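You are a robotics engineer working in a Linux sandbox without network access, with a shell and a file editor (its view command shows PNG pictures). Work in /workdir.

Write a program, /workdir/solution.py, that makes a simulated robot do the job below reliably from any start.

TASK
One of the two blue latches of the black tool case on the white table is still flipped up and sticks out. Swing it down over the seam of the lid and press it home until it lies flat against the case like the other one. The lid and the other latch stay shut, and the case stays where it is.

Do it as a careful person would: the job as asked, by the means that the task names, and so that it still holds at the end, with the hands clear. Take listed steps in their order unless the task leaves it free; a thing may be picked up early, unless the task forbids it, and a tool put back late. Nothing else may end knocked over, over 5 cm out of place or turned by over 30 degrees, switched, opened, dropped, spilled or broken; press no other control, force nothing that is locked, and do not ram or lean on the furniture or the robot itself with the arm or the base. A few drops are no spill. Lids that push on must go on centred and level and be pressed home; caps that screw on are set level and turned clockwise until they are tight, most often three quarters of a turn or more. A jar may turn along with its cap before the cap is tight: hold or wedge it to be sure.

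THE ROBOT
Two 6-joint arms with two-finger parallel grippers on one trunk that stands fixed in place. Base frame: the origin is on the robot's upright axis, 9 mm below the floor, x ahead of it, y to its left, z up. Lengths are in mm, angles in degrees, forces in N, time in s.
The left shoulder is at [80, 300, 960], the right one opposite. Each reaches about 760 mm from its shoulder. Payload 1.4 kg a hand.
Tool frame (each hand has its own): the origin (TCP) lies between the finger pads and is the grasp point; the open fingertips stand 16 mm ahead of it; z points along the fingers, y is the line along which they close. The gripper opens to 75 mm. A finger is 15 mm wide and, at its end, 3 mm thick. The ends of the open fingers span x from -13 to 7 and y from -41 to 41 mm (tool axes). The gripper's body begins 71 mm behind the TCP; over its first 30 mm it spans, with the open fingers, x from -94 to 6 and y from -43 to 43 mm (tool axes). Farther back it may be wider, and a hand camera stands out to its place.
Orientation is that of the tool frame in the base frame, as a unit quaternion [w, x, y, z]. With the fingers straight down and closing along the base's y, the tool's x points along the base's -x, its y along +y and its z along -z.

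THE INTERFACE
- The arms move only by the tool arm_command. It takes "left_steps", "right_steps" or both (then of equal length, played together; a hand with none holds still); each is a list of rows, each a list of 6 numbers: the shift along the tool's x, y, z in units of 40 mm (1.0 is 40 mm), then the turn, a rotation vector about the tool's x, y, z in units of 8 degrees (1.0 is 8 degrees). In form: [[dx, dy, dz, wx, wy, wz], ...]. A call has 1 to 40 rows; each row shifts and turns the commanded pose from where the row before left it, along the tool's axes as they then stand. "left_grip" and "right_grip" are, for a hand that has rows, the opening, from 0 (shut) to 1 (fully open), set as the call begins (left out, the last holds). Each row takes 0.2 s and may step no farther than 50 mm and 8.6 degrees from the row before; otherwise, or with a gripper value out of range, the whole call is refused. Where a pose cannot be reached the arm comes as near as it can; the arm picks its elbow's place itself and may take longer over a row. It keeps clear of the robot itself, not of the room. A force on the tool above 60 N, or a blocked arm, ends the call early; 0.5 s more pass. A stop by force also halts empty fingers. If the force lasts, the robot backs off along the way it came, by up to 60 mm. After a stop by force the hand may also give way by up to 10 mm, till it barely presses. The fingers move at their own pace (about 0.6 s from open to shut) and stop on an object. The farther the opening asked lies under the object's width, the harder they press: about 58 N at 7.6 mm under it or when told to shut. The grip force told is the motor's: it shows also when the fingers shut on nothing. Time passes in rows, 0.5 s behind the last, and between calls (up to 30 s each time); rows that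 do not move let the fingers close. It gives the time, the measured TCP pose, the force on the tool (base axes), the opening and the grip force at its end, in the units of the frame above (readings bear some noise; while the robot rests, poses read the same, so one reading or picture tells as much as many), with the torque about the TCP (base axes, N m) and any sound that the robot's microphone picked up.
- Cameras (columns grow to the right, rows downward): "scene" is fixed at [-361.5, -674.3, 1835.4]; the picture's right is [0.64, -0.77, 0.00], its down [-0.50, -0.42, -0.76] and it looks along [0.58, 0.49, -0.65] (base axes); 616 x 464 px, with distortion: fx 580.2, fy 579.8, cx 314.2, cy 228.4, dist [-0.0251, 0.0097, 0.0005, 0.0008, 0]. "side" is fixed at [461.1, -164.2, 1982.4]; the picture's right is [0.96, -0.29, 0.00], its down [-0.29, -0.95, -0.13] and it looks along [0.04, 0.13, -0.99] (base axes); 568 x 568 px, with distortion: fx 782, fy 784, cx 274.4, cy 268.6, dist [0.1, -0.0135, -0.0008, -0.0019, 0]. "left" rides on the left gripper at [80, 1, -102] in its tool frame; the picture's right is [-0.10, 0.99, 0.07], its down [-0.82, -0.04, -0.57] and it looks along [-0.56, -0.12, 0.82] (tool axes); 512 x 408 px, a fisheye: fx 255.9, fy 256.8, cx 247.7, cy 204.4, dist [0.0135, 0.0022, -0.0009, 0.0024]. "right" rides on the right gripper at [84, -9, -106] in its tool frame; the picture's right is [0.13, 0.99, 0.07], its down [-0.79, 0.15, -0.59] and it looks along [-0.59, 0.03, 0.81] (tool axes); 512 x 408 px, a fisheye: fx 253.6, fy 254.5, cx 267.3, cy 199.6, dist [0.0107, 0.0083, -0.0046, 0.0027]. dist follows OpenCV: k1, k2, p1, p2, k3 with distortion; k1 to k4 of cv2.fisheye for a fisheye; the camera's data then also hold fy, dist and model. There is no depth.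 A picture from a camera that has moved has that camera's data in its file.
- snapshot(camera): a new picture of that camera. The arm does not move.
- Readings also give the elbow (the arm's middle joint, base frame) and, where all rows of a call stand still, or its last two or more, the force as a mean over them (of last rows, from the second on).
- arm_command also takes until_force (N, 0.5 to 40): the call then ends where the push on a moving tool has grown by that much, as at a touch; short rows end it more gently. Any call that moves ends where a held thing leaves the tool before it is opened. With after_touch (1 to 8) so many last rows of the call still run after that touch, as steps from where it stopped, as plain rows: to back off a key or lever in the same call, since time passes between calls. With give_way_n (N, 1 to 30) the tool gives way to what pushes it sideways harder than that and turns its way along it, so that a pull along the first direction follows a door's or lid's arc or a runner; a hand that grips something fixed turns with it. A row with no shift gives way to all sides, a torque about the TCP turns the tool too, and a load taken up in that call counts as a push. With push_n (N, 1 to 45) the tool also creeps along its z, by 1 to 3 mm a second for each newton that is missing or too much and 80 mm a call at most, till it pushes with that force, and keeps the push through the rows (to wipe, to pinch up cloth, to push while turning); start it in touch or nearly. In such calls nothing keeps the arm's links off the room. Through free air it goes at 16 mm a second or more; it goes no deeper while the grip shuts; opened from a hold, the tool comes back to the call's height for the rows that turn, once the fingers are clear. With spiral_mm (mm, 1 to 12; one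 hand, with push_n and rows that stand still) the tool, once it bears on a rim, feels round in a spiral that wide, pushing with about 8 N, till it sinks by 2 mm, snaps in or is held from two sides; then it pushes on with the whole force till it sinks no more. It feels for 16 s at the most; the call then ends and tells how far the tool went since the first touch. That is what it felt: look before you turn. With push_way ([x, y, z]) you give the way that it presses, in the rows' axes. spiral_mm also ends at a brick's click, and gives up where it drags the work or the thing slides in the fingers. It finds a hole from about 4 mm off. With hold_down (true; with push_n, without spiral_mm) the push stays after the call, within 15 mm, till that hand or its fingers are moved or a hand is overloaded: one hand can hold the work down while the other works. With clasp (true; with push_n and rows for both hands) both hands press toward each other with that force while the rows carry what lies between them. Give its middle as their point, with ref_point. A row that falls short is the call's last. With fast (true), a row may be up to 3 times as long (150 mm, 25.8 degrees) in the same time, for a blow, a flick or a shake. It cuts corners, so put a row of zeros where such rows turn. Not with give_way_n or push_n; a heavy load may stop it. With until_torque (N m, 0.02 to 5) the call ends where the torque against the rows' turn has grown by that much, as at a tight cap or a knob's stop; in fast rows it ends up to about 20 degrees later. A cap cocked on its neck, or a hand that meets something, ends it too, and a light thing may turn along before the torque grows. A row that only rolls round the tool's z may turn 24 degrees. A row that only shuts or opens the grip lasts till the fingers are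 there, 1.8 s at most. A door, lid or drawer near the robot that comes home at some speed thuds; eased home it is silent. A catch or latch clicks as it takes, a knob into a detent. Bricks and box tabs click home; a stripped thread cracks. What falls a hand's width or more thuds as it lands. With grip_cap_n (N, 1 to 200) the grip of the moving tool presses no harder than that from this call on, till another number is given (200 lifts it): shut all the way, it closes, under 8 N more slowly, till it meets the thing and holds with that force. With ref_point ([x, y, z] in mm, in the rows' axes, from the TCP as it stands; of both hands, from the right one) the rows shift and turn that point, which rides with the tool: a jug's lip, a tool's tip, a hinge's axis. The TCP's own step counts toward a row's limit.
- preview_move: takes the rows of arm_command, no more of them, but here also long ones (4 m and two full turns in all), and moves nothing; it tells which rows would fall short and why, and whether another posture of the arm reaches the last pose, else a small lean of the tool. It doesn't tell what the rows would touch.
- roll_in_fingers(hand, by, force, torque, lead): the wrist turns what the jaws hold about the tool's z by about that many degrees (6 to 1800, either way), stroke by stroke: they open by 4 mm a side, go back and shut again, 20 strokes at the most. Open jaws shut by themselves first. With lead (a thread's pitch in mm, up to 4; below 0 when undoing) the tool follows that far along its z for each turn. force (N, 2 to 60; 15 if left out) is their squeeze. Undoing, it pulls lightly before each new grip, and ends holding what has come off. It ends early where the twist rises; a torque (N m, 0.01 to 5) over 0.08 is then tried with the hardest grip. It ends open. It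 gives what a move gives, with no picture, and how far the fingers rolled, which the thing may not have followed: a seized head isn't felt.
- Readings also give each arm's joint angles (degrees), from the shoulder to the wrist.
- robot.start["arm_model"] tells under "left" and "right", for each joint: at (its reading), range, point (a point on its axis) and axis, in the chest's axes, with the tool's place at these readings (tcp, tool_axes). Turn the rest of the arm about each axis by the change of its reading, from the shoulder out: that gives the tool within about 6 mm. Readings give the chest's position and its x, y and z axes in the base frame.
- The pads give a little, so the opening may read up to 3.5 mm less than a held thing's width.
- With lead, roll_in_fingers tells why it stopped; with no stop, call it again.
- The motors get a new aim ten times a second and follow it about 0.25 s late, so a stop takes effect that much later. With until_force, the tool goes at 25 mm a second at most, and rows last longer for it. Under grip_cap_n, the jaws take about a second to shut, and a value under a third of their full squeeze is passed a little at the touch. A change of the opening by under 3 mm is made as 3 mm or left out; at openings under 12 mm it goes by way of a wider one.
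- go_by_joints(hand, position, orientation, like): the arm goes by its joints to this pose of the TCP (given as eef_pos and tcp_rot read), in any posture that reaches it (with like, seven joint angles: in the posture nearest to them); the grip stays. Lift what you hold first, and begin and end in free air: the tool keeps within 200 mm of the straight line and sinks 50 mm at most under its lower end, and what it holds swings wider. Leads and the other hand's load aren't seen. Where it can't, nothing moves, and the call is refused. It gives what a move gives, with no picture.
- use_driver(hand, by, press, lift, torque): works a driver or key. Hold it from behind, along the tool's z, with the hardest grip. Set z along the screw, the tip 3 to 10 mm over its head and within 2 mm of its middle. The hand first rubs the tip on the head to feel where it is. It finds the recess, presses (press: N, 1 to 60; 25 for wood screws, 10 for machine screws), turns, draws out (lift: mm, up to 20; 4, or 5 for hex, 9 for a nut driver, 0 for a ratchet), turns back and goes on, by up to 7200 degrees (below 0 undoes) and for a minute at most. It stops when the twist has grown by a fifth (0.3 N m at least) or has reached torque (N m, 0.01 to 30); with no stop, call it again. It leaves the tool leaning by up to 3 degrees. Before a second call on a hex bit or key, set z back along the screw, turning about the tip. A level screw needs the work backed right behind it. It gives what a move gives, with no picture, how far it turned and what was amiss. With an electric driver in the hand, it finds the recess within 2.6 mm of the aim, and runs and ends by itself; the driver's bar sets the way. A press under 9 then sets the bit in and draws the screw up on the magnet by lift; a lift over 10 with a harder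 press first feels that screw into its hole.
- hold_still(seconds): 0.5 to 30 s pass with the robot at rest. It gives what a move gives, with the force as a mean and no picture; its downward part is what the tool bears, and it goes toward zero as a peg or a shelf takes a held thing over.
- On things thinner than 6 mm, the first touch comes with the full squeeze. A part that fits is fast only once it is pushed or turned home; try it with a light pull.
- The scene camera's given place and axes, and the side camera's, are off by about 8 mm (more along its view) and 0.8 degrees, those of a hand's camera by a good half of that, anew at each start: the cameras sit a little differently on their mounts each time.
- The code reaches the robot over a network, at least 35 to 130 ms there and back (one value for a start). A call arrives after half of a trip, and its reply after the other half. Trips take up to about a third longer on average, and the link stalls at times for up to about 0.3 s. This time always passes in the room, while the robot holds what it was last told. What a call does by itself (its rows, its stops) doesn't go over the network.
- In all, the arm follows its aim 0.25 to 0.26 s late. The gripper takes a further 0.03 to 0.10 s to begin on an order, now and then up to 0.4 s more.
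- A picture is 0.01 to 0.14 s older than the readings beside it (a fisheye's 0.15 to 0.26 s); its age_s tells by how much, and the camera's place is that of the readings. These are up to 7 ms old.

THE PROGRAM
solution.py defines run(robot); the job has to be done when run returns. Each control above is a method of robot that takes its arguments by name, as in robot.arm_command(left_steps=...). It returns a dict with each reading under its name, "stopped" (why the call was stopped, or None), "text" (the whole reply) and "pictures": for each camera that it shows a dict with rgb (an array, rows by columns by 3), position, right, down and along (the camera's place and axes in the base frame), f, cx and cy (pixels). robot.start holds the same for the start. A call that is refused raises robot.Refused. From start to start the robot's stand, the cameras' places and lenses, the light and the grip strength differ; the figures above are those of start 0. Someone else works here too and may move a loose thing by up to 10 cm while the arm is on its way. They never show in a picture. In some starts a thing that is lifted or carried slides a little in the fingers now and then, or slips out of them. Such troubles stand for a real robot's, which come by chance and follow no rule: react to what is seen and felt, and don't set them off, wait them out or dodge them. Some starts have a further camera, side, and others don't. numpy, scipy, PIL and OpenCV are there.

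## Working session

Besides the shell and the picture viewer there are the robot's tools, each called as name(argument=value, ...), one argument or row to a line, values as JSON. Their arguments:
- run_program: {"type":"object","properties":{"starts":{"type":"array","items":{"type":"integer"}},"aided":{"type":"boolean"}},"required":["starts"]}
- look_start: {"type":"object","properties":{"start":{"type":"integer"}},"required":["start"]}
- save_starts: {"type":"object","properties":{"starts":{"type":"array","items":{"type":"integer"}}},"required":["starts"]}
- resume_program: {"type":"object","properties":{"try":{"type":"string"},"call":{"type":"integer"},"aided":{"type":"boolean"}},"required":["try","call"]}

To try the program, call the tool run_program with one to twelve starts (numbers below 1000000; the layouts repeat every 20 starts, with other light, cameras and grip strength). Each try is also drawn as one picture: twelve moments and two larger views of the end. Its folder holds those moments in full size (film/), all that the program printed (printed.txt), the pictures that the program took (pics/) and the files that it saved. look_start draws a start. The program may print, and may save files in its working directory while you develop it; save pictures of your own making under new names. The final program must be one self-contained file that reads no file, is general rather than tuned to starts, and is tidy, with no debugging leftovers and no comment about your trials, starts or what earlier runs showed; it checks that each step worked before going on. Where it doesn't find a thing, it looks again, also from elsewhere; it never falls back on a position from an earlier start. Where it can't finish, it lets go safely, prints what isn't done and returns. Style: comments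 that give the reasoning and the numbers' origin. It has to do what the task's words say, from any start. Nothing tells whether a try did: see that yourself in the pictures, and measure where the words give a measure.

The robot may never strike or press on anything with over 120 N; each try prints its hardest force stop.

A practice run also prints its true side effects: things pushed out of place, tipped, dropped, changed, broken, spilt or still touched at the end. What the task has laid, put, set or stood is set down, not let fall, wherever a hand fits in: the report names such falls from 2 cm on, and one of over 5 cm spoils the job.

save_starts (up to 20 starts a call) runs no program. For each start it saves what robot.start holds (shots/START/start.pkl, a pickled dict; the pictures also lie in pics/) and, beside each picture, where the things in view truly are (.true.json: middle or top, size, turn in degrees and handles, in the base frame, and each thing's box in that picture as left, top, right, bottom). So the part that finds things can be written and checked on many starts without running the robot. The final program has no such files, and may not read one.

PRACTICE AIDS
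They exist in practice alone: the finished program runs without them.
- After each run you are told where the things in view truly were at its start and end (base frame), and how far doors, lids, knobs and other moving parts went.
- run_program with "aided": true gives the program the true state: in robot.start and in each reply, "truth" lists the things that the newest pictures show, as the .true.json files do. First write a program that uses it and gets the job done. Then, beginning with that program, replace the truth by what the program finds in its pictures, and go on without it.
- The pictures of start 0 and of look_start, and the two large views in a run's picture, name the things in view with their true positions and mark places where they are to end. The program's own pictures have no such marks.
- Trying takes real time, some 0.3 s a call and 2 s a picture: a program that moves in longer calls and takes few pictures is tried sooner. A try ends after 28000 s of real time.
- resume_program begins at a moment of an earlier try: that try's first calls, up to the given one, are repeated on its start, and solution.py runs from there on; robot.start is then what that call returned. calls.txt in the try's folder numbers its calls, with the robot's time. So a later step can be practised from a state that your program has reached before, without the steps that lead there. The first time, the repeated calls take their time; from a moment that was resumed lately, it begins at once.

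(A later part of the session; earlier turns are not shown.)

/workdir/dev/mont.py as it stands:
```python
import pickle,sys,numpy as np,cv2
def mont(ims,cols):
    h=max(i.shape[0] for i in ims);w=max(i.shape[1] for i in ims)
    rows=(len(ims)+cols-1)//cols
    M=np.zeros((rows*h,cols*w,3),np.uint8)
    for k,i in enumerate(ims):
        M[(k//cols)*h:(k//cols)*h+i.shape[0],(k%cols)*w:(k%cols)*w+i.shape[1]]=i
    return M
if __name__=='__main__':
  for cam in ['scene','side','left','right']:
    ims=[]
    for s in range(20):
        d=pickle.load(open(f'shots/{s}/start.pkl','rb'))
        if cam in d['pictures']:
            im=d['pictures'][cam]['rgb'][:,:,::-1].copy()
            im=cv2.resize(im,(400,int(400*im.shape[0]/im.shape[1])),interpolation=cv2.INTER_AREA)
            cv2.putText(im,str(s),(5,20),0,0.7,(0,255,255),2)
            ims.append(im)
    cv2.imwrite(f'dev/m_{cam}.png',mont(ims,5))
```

View /workdir/dev/m_scene.png

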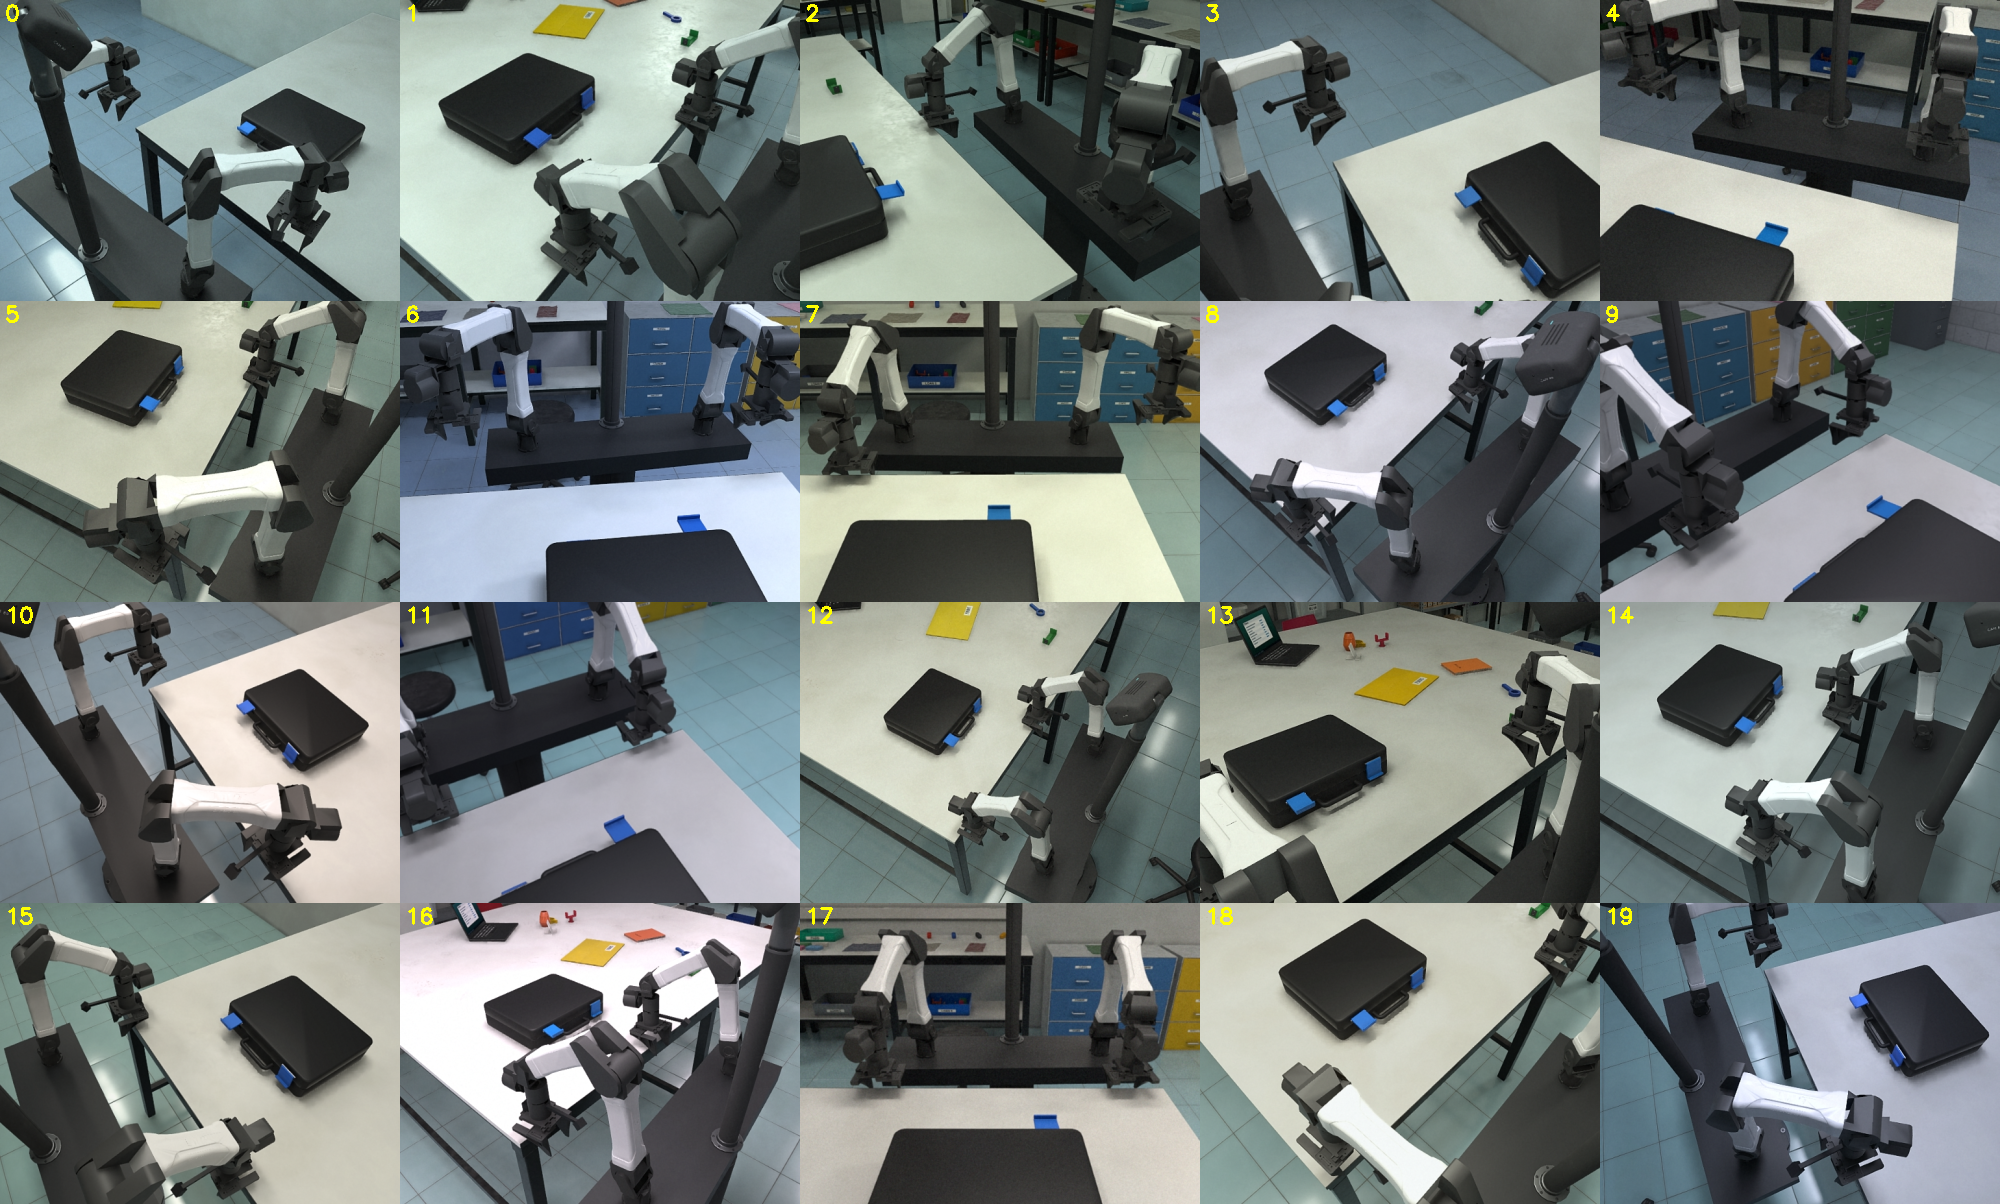

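View /workdir/dev/m_side.png

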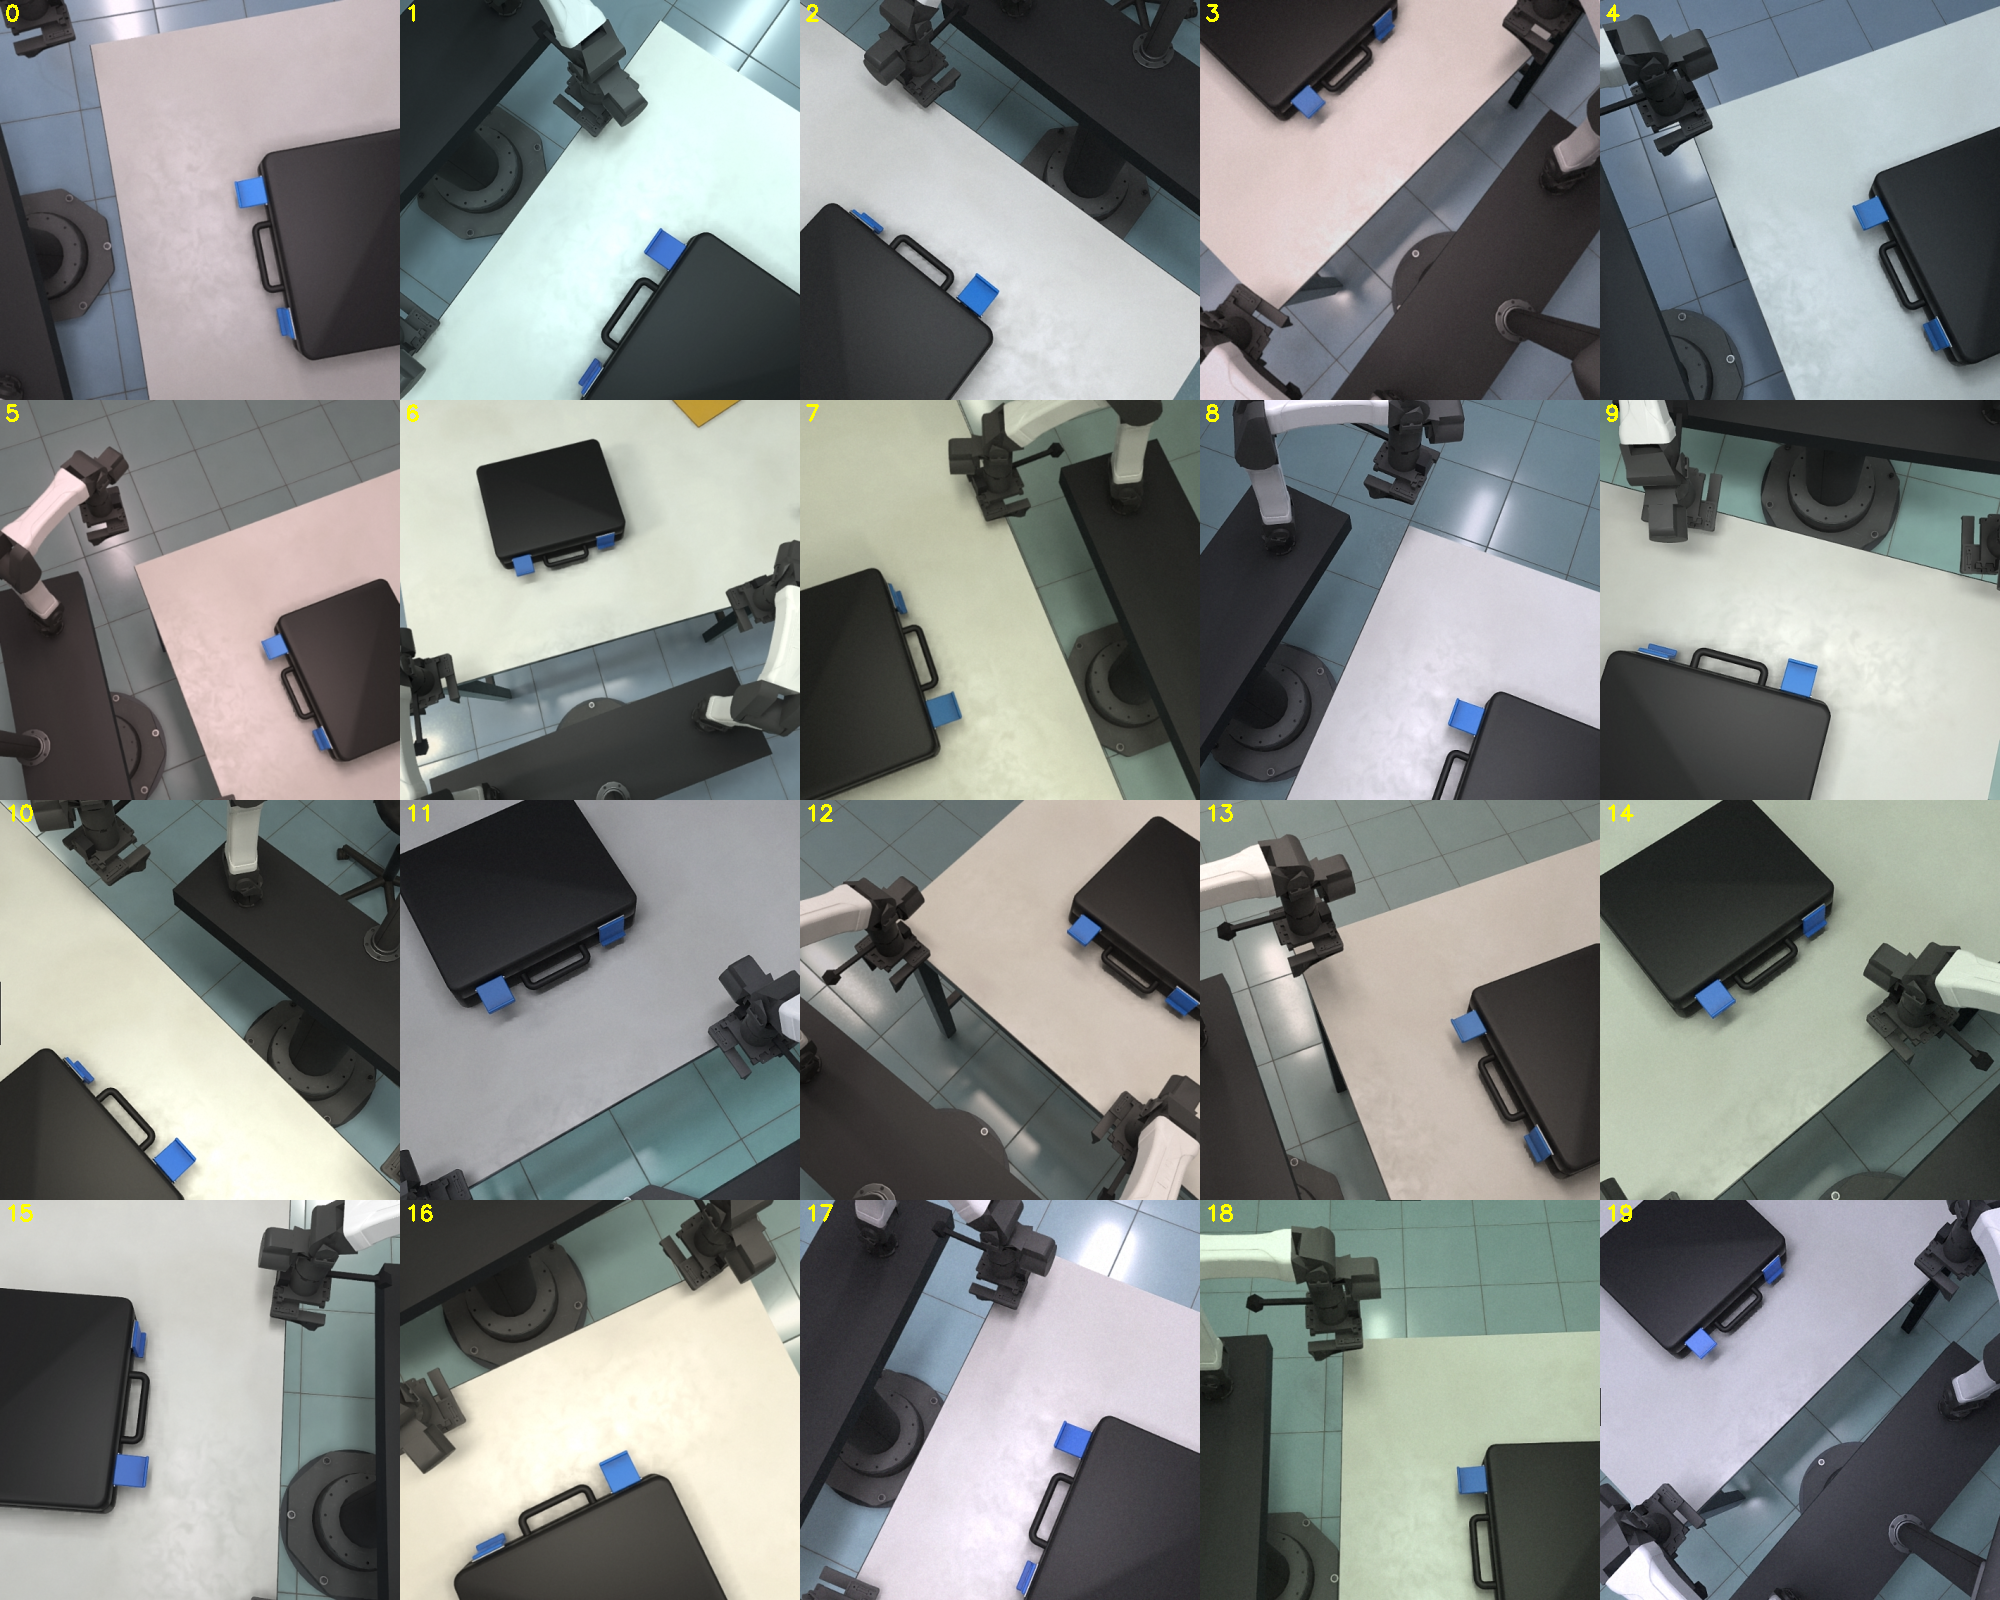

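```bash
cd /workdir; cat > dev/tr.py <<'E'
import json,glob,pickle,sys,numpy as np
def truth(s):
    T={}
    for f in glob.glob(f'/workdir/shots/{s}/pics/*.true.json'):
        for t in json.load(open(f))['things']:
            T[t['name']]=t
    return T
if __name__=='__main__':
  for s in range(int(sys.argv[1]),int(sys.argv[2])):
    d=pickle.load(open(f'shots/{s}/start.pkl','rb'))
    print(s,list(d['pictures']),d['left_eef_pos'],d['right_eef_pos'],d['chest position'],[p['position'] for c,p in d['pictures'].items() if c in('scene','side')])
    for n,t in truth(s).items():
        print('   ',{k:v for k,v in t.items() if k not in('box','moves')})
E
python3 dev/tr.py 0 20
```

```text
0 ['scene', 'right', 'left', 'side'] [305.1, 300.5, 1033.4] [237.3, -460.3, 1033.5] [0.0, 0.1, 959.9] [array([-361.5, -674.3, 1835.4]), array([ 461.1, -164.2, 1982.4])]
    {'name': 'tool case left latch', 'centre': [608.0, -82.0, 982.0], 'handles': [[590.0, -80.0, 983.0]], 'axis': [0.11, 0.99, 0.0], 'pivot': [635.0, -85.0, 984.0], 'now': 80.0, 'shut_open': [0.0, 80.0]}
    {'name': 'tool case right latch', 'centre': [604.0, -323.0, 957.0], 'handles': [[600.0, -323.0, 940.0]], 'axis': [0.11, 0.99, 0.0], 'pivot': [607.0, -323.0, 984.0], 'now': -0.0, 'shut_open': [0.0, 80.0]}
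1 ['scene', 'right', 'left', 'side'] [299.3, 245.6, 884.9] [306.3, -298.3, 884.4] [-0.1, -0.0, 960.0] [array([  65.1,  506.6, 1546.9]), array([ 556.1,   12. , 1872.8])]
    {'name': 'tool case left latch', 'centre': [607.0, 105.0, 978.0], 'handles': [[590.0, 104.0, 979.0]], 'axis': [-0.07, 1.0, 0.0], 'pivot': [634.0, 107.0, 980.0], 'now': 80.0, 'shut_open': [0.0, 80.0]}
    {'name': 'tool case right latch', 'centre': [649.0, -133.0, 953.0], 'handles': [[645.0, -133.0, 936.0]], 'axis': [-0.07, 1.0, 0.0], 'pivot': [652.0, -132.0, 980.0], 'now': -0.0, 'shut_open': [0.0, 80.0]}
2 ['scene', 'right', 'left', 'side'] [239.1, 461.9, 1034.3] [305.8, -302.2, 884.5] [-0.0, 0.0, 960.1] [array([ 716.2,  806.8, 1507.4]), array([ 664.9,  181.3, 1923.4])]
    {'name': 'tool case left latch', 'centre': [598.0, 78.0, 981.0], 'handles': [[580.0, 77.0, 982.0]], 'axis': [-0.05, 1.0, 0.0], 'pivot': [625.0, 79.0, 983.0], 'now': 80.0, 'shut_open': [0.0, 80.0]}
    {'name': 'tool case right latch', 'centre': [635.0, -160.0, 956.0], 'handles': [[631.0, -161.0, 939.0]], 'axis': [-0.05, 1.0, 0.0], 'pivot': [638.0, -160.0, 983.0], 'now': -0.0, 'shut_open': [0.0, 80.0]}
3 ['scene', 'right', 'left', 'side'] [308.0, 302.4, 1033.4] [237.2, -463.7, 1034.7] [0.0, -0.1, 960.1] [array([  64.1, -520.4, 1746.6]), array([ 199.1,   85.8, 1902.5])]
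    {'name': 'tool case left latch', 'centre': [567.0, -86.0, 965.0], 'handles': [[549.0, -84.0, 966.0]], 'axis': [0.11, 0.99, 0.0], 'pivot': [593.0, -89.0, 966.0], 'now': 80.0, 'shut_open': [0.0, 80.0]}
    {'name': 'tool case right latch', 'centre': [563.0, -327.0, 940.0], 'handles': [[559.0, -326.0, 922.0]], 'axis': [0.11, 0.99, 0.0], 'pivot': [566.0, -327.0, 966.0], 'now': -0.0, 'shut_open': [0.0, 80.0]}
4 ['scene', 'right', 'left', 'side'] [303.2, 300.5, 1032.3] [237.8, -460.7, 1033.6] [0.1, 0.1, 960.0] [array([1102.8,  224.1, 1547.7]), array([ 313.2, -200.1, 1947.7])]
    {'name': 'tool case left latch', 'centre': [596.0, 19.0, 966.0], 'handles': [[578.0, 20.0, 967.0]], 'axis': [0.06, 1.0, 0.0], 'pivot': [623.0, 17.0, 968.0], 'now': 80.0, 'shut_open': [0.0, 80.0]}
5 ['scene', 'right', 'left', 'side'] [237.8, 461.6, 1034.2] [306.3, -299.9, 884.6] [-0.2, 0.1, 959.9] [array([  86.6,  604.1, 1704. ]), array([ 332.9, -166.5, 2272.5])]
    {'name': 'tool case left latch', 'centre': [596.0, 55.0, 966.0], 'handles': [[578.0, 53.0, 967.0]], 'axis': [-0.09, 1.0, 0.0], 'pivot': [623.0, 57.0, 968.0], 'now': 80.0, 'shut_open': [0.0, 80.0]}
    {'name': 'tool case right latch', 'centre': [642.0, -182.0, 941.0], 'handles': [[638.0, -182.0, 924.0]], 'axis': [-0.09, 1.0, 0.0], 'pivot': [645.0, -182.0, 968.0], 'now': -0.0, 'shut_open': [0.0, 80.0]}
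6 ['scene', 'right', 'left', 'side'] [306.4, 300.6, 1032.9] [236.1, -462.6, 1034.3] [-0.0, 0.2, 960.2] [array([1149.4, -290.1, 1556.1]), array([ 173. ,  -34.1, 1928.7])]
    {'name': 'tool case left latch', 'centre': [598.0, 27.0, 972.0], 'handles': [[580.0, 28.0, 974.0]], 'axis': [0.06, 1.0, 0.0], 'pivot': [624.0, 26.0, 974.0], 'now': 80.0, 'shut_open': [0.0, 80.0]}
7 ['scene', 'right', 'left', 'side'] [237.0, 461.8, 1034.2] [292.3, -375.6, 883.8] [0.1, 0.0, 960.1] [array([1203.6,   51.8, 1539.2]), array([ 519. ,  209.7, 1962.6])]
    {'name': 'tool case left latch', 'centre': [572.0, 37.0, 974.0], 'handles': [[554.0, 36.0, 976.0]], 'axis': [-0.03, 1.0, 0.0], 'pivot': [599.0, 38.0, 976.0], 'now': 80.0, 'shut_open': [0.0, 80.0]}
    {'name': 'tool case right latch', 'centre': [602.0, -202.0, 950.0], 'handles': [[598.0, -203.0, 932.0]], 'axis': [-0.03, 1.0, 0.0], 'pivot': [605.0, -202.0, 976.0], 'now': -0.0, 'shut_open': [0.0, 80.0]}
8 ['scene', 'right', 'left', 'side'] [237.4, 463.6, 1034.5] [305.7, -297.8, 884.4] [-0.1, 0.1, 960.0] [array([-191.8,  591.7, 2009.9]), array([ 553.6,  -53.2, 1932.9])]
    {'name': 'tool case left latch', 'centre': [587.0, 123.0, 968.0], 'handles': [[570.0, 121.0, 969.0]], 'axis': [-0.1, 0.99, 0.0], 'pivot': [614.0, 126.0, 970.0], 'now': 80.0, 'shut_open': [0.0, 80.0]}
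    {'name': 'tool case right latch', 'centre': [636.0, -113.0, 943.0], 'handles': [[632.0, -113.0, 926.0]], 'axis': [-0.1, 0.99, 0.0], 'pivot': [639.0, -113.0, 970.0], 'now': -0.0, 'shut_open': [0.0, 80.0]}
9 ['scene', 'right', 'left', 'side'] [305.3, 301.8, 884.6] [300.8, -243.8, 884.5] [0.2, -0.2, 959.9] [array([ 885.8, -545.7, 1468.4]), array([ 594.4,   18.4, 1861.2])]
    {'name': 'tool case left latch', 'centre': [619.0, 5.0, 964.0], 'handles': [[601.0, 7.0, 965.0]], 'axis': [0.1, 0.99, 0.0], 'pivot': [646.0, 2.0, 966.0], 'now': 80.0, 'shut_open': [0.0, 80.0]}
    {'name': 'tool case right latch', 'centre': [618.0, -236.0, 939.0], 'handles': [[614.0, -236.0, 922.0]], 'axis': [0.1, 0.99, 0.0], 'pivot': [621.0, -236.0, 966.0], 'now': -0.0, 'shut_open': [0.0, 80.0]}
10 ['scene', 'right', 'left', 'side'] [305.7, 299.6, 1033.6] [236.5, -462.8, 1034.7] [-0.0, 0.1, 959.9] [array([  28.3, -533.8, 1724.4]), array([ 610.8,  101.3, 1921.1])]
    {'name': 'tool case left latch', 'centre': [585.0, -4.0, 969.0], 'handles': [[567.0, -3.0, 971.0]], 'axis': [0.07, 1.0, 0.0], 'pivot': [611.0, -6.0, 971.0], 'now': 80.0, 'shut_open': [0.0, 80.0]}
    {'name': 'tool case right latch', 'centre': [593.0, -245.0, 945.0], 'handles': [[588.0, -245.0, 927.0]], 'axis': [0.07, 1.0, 0.0], 'pivot': [595.0, -245.0, 971.0], 'now': -0.0, 'shut_open': [0.0, 80.0]}
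11 ['scene', 'right', 'left', 'side'] [302.5, 298.1, 887.0] [306.5, -301.5, 884.2] [-0.1, 0.2, 960.0] [array([ 999.1, -186.5, 1677.8]), array([ 230.9,   62. , 1858.5])]
    {'name': 'tool case left latch', 'centre': [616.0, 62.0, 977.0], 'handles': [[598.0, 62.0, 979.0]], 'axis': [-0.01, 1.0, 0.0], 'pivot': [642.0, 62.0, 979.0], 'now': 80.0, 'shut_open': [0.0, 80.0]}
    {'name': 'tool case right latch', 'centre': [641.0, -178.0, 953.0], 'handles': [[637.0, -178.0, 935.0]], 'axis': [-0.01, 1.0, 0.0], 'pivot': [644.0, -178.0, 979.0], 'now': -0.0, 'shut_open': [0.0, 80.0]}
12 ['scene', 'right', 'left', 'side'] [306.6, 300.0, 886.1] [307.7, -297.4, 885.0] [-0.1, 0.0, 960.0] [array([  26.5,  815.5, 2337.2]), array([ 163. , -137.9, 1826.2])]
    {'name': 'tool case left latch', 'centre': [623.0, 8.0, 970.0], 'handles': [[606.0, 9.0, 971.0]], 'axis': [0.07, 1.0, 0.0], 'pivot': [650.0, 6.0, 971.0], 'now': 80.0, 'shut_open': [0.0, 80.0]}
    {'name': 'tool case right latch', 'centre': [630.0, -233.0, 945.0], 'handles': [[625.0, -233.0, 927.0]], 'axis': [0.07, 1.0, 0.0], 'pivot': [632.0, -233.0, 971.0], 'now': -0.0, 'shut_open': [0.0, 80.0]}
13 ['scene', 'right', 'left', 'side'] [305.3, 300.0, 1032.7] [237.6, -461.0, 1033.2] [-0.0, -0.1, 960.0] [array([-144. ,  378.5, 1578.6]), array([ 262.1, -299.6, 1931.7])]
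    {'name': 'tool case left latch', 'centre': [566.0, 51.0, 976.0], 'handles': [[548.0, 51.0, 978.0]], 'axis': [0.02, 1.0, 0.0], 'pivot': [593.0, 51.0, 978.0], 'now': 80.0, 'shut_open': [0.0, 80.0]}
14 ['scene', 'right', 'left', 'side'] [306.2, 298.3, 885.0] [300.4, -246.2, 884.3] [-0.1, -0.0, 960.0] [array([  58. ,  702.1, 1898. ]), array([ 232.3,  108.9, 1824.7])]
    {'name': 'tool case left latch', 'centre': [588.0, -11.0, 963.0], 'handles': [[571.0, -11.0, 965.0]], 'axis': [0.04, 1.0, 0.0], 'pivot': [615.0, -12.0, 965.0], 'now': 80.0, 'shut_open': [0.0, 80.0]}
    {'name': 'tool case right latch', 'centre': [603.0, -252.0, 939.0], 'handles': [[599.0, -252.0, 921.0]], 'axis': [0.04, 1.0, 0.0], 'pivot': [606.0, -252.0, 965.0], 'now': -0.0, 'shut_open': [0.0, 80.0]}
15 ['scene', 'right', 'left', 'side'] [306.5, 298.1, 885.5] [303.4, -302.0, 884.7] [-0.1, 0.2, 959.9] [array([ 141. , -447.7, 1675.8]), array([ 473. ,  204.9, 1861. ])]
    {'name': 'tool case left latch', 'centre': [603.0, 60.0, 967.0], 'handles': [[586.0, 60.0, 968.0]], 'axis': [-0.02, 1.0, 0.0], 'pivot': [630.0, 61.0, 969.0], 'now': 80.0, 'shut_open': [0.0, 80.0]}
    {'name': 'tool case right latch', 'centre': [631.0, -179.0, 942.0], 'handles': [[627.0, -179.0, 925.0]], 'axis': [-0.02, 1.0, 0.0], 'pivot': [634.0, -179.0, 969.0], 'now': -0.0, 'shut_open': [0.0, 80.0]}
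16 ['scene', 'right', 'left', 'side'] [306.5, 299.0, 890.1] [305.5, -246.5, 887.6] [0.1, 0.1, 960.1] [array([-186.3,  756.1, 1668.4]), array([ 543. ,  -44.1, 1858. ])]
    {'name': 'tool case left latch', 'centre': [600.0, -14.0, 964.0], 'handles': [[582.0, -12.0, 965.0]], 'axis': [0.08, 1.0, 0.0], 'pivot': [626.0, -16.0, 966.0], 'now': 80.0, 'shut_open': [0.0, 80.0]}
    {'name': 'tool case right latch', 'centre': [604.0, -255.0, 939.0], 'handles': [[600.0, -255.0, 922.0]], 'axis': [0.08, 1.0, 0.0], 'pivot': [607.0, -255.0, 966.0], 'now': -0.0, 'shut_open': [0.0, 80.0]}
17 ['scene', 'right', 'left', 'side'] [305.4, 299.1, 884.8] [291.7, -377.4, 884.1] [0.0, -0.0, 960.0] [array([1199.9,  -65.3, 1461.3]), array([ 551.7, -167.8, 1897.2])]
    {'name': 'tool case left latch', 'centre': [583.0, 38.0, 966.0], 'handles': [[565.0, 38.0, 967.0]], 'axis': [0.02, 1.0, 0.0], 'pivot': [609.0, 37.0, 968.0], 'now': 80.0, 'shut_open': [0.0, 80.0]}
    {'name': 'tool case right latch', 'centre': [601.0, -203.0, 941.0], 'handles': [[597.0, -203.0, 924.0]], 'axis': [0.02, 1.0, 0.0], 'pivot': [604.0, -203.0, 968.0], 'now': -0.0, 'shut_open': [0.0, 80.0]}
18 ['scene', 'right', 'left', 'side'] [305.3, 297.5, 1032.9] [236.1, -462.4, 1033.8] [-0.0, 0.1, 960.0] [array([  98.9,  395.9, 1748.2]), array([ 437.6, -286.5, 1952.7])]
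    {'name': 'tool case left latch', 'centre': [577.0, 7.0, 976.0], 'handles': [[559.0, 8.0, 978.0]], 'axis': [0.04, 1.0, 0.0], 'pivot': [604.0, 6.0, 978.0], 'now': 80.0, 'shut_open': [0.0, 80.0]}
    {'name': 'tool case right latch', 'centre': [591.0, -234.0, 952.0], 'handles': [[587.0, -233.0, 934.0]], 'axis': [0.04, 1.0, 0.0], 'pivot': [594.0, -234.0, 978.0], 'now': -0.0, 'shut_open': [0.0, 80.0]}
19 ['scene', 'right', 'left', 'side'] [306.1, 298.1, 1033.5] [237.2, -461.9, 1034.0] [0.1, -0.1, 960.0] [array([ 134.2, -576.9, 1752.4]), array([ 200.4,   45.9, 1923.9])]
    {'name': 'tool case left latch', 'centre': [579.0, -5.0, 973.0], 'handles': [[562.0, -4.0, 975.0]], 'axis': [0.06, 1.0, 0.0], 'pivot': [606.0, -7.0, 975.0], 'now': 80.0, 'shut_open': [0.0, 80.0]}
    {'name': 'tool case right latch', 'centre': [590.0, -246.0, 949.0], 'handles': [[586.0, -246.0, 931.0]], 'axis': [0.06, 1.0, 0.0], 'pivot': [593.0, -246.0, 975.0], 'now': -0.0, 'shut_open': [0.0, 80.0]}
```

```bash
cd /workdir; cat > dev/zoom.py <<'E'
import sys; sys.path.insert(0,'dev')
import pickle,json,numpy as np,cv2
from mont import mont
ims=[]
for s,cam in [(1,'scene'),(2,'scene'),(3,'scene'),(13,'scene'),(9,'scene'),(11,'side'),(9,'side'),(15,'side')]:
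    d=pickle.load(open(f'shots/{s}/start.pkl','rb'))
    im=d['pictures'][cam]['rgb'][:,:,::-1]
    im=cv2.copyMakeBorder(im,60,60,60,60,0)
    for t in json.load(open(f'shots/{s}/pics/000_{cam}.true.json'))['things']:
        if 'box' not in t: continue
        b=t['box'];cx=(b[0]+b[2])//2+60;cy=(b[1]+b[3])//2+60
        c=im[cy-48:cy+48,cx-48:cx+48]
        c=(255*(c/255.)**0.7).astype(np.uint8)
        c=cv2.resize(c,(384,384),interpolation=cv2.INTER_CUBIC)
        cv2.putText(c,f'{s} {cam}',(5,20),0,0.6,(0,255,255),2)
        ims.append(c)
cv2.imwrite('dev/z.png',mont(ims,4))
E
python3 dev/zoom.py
```

```text
(no output)
```

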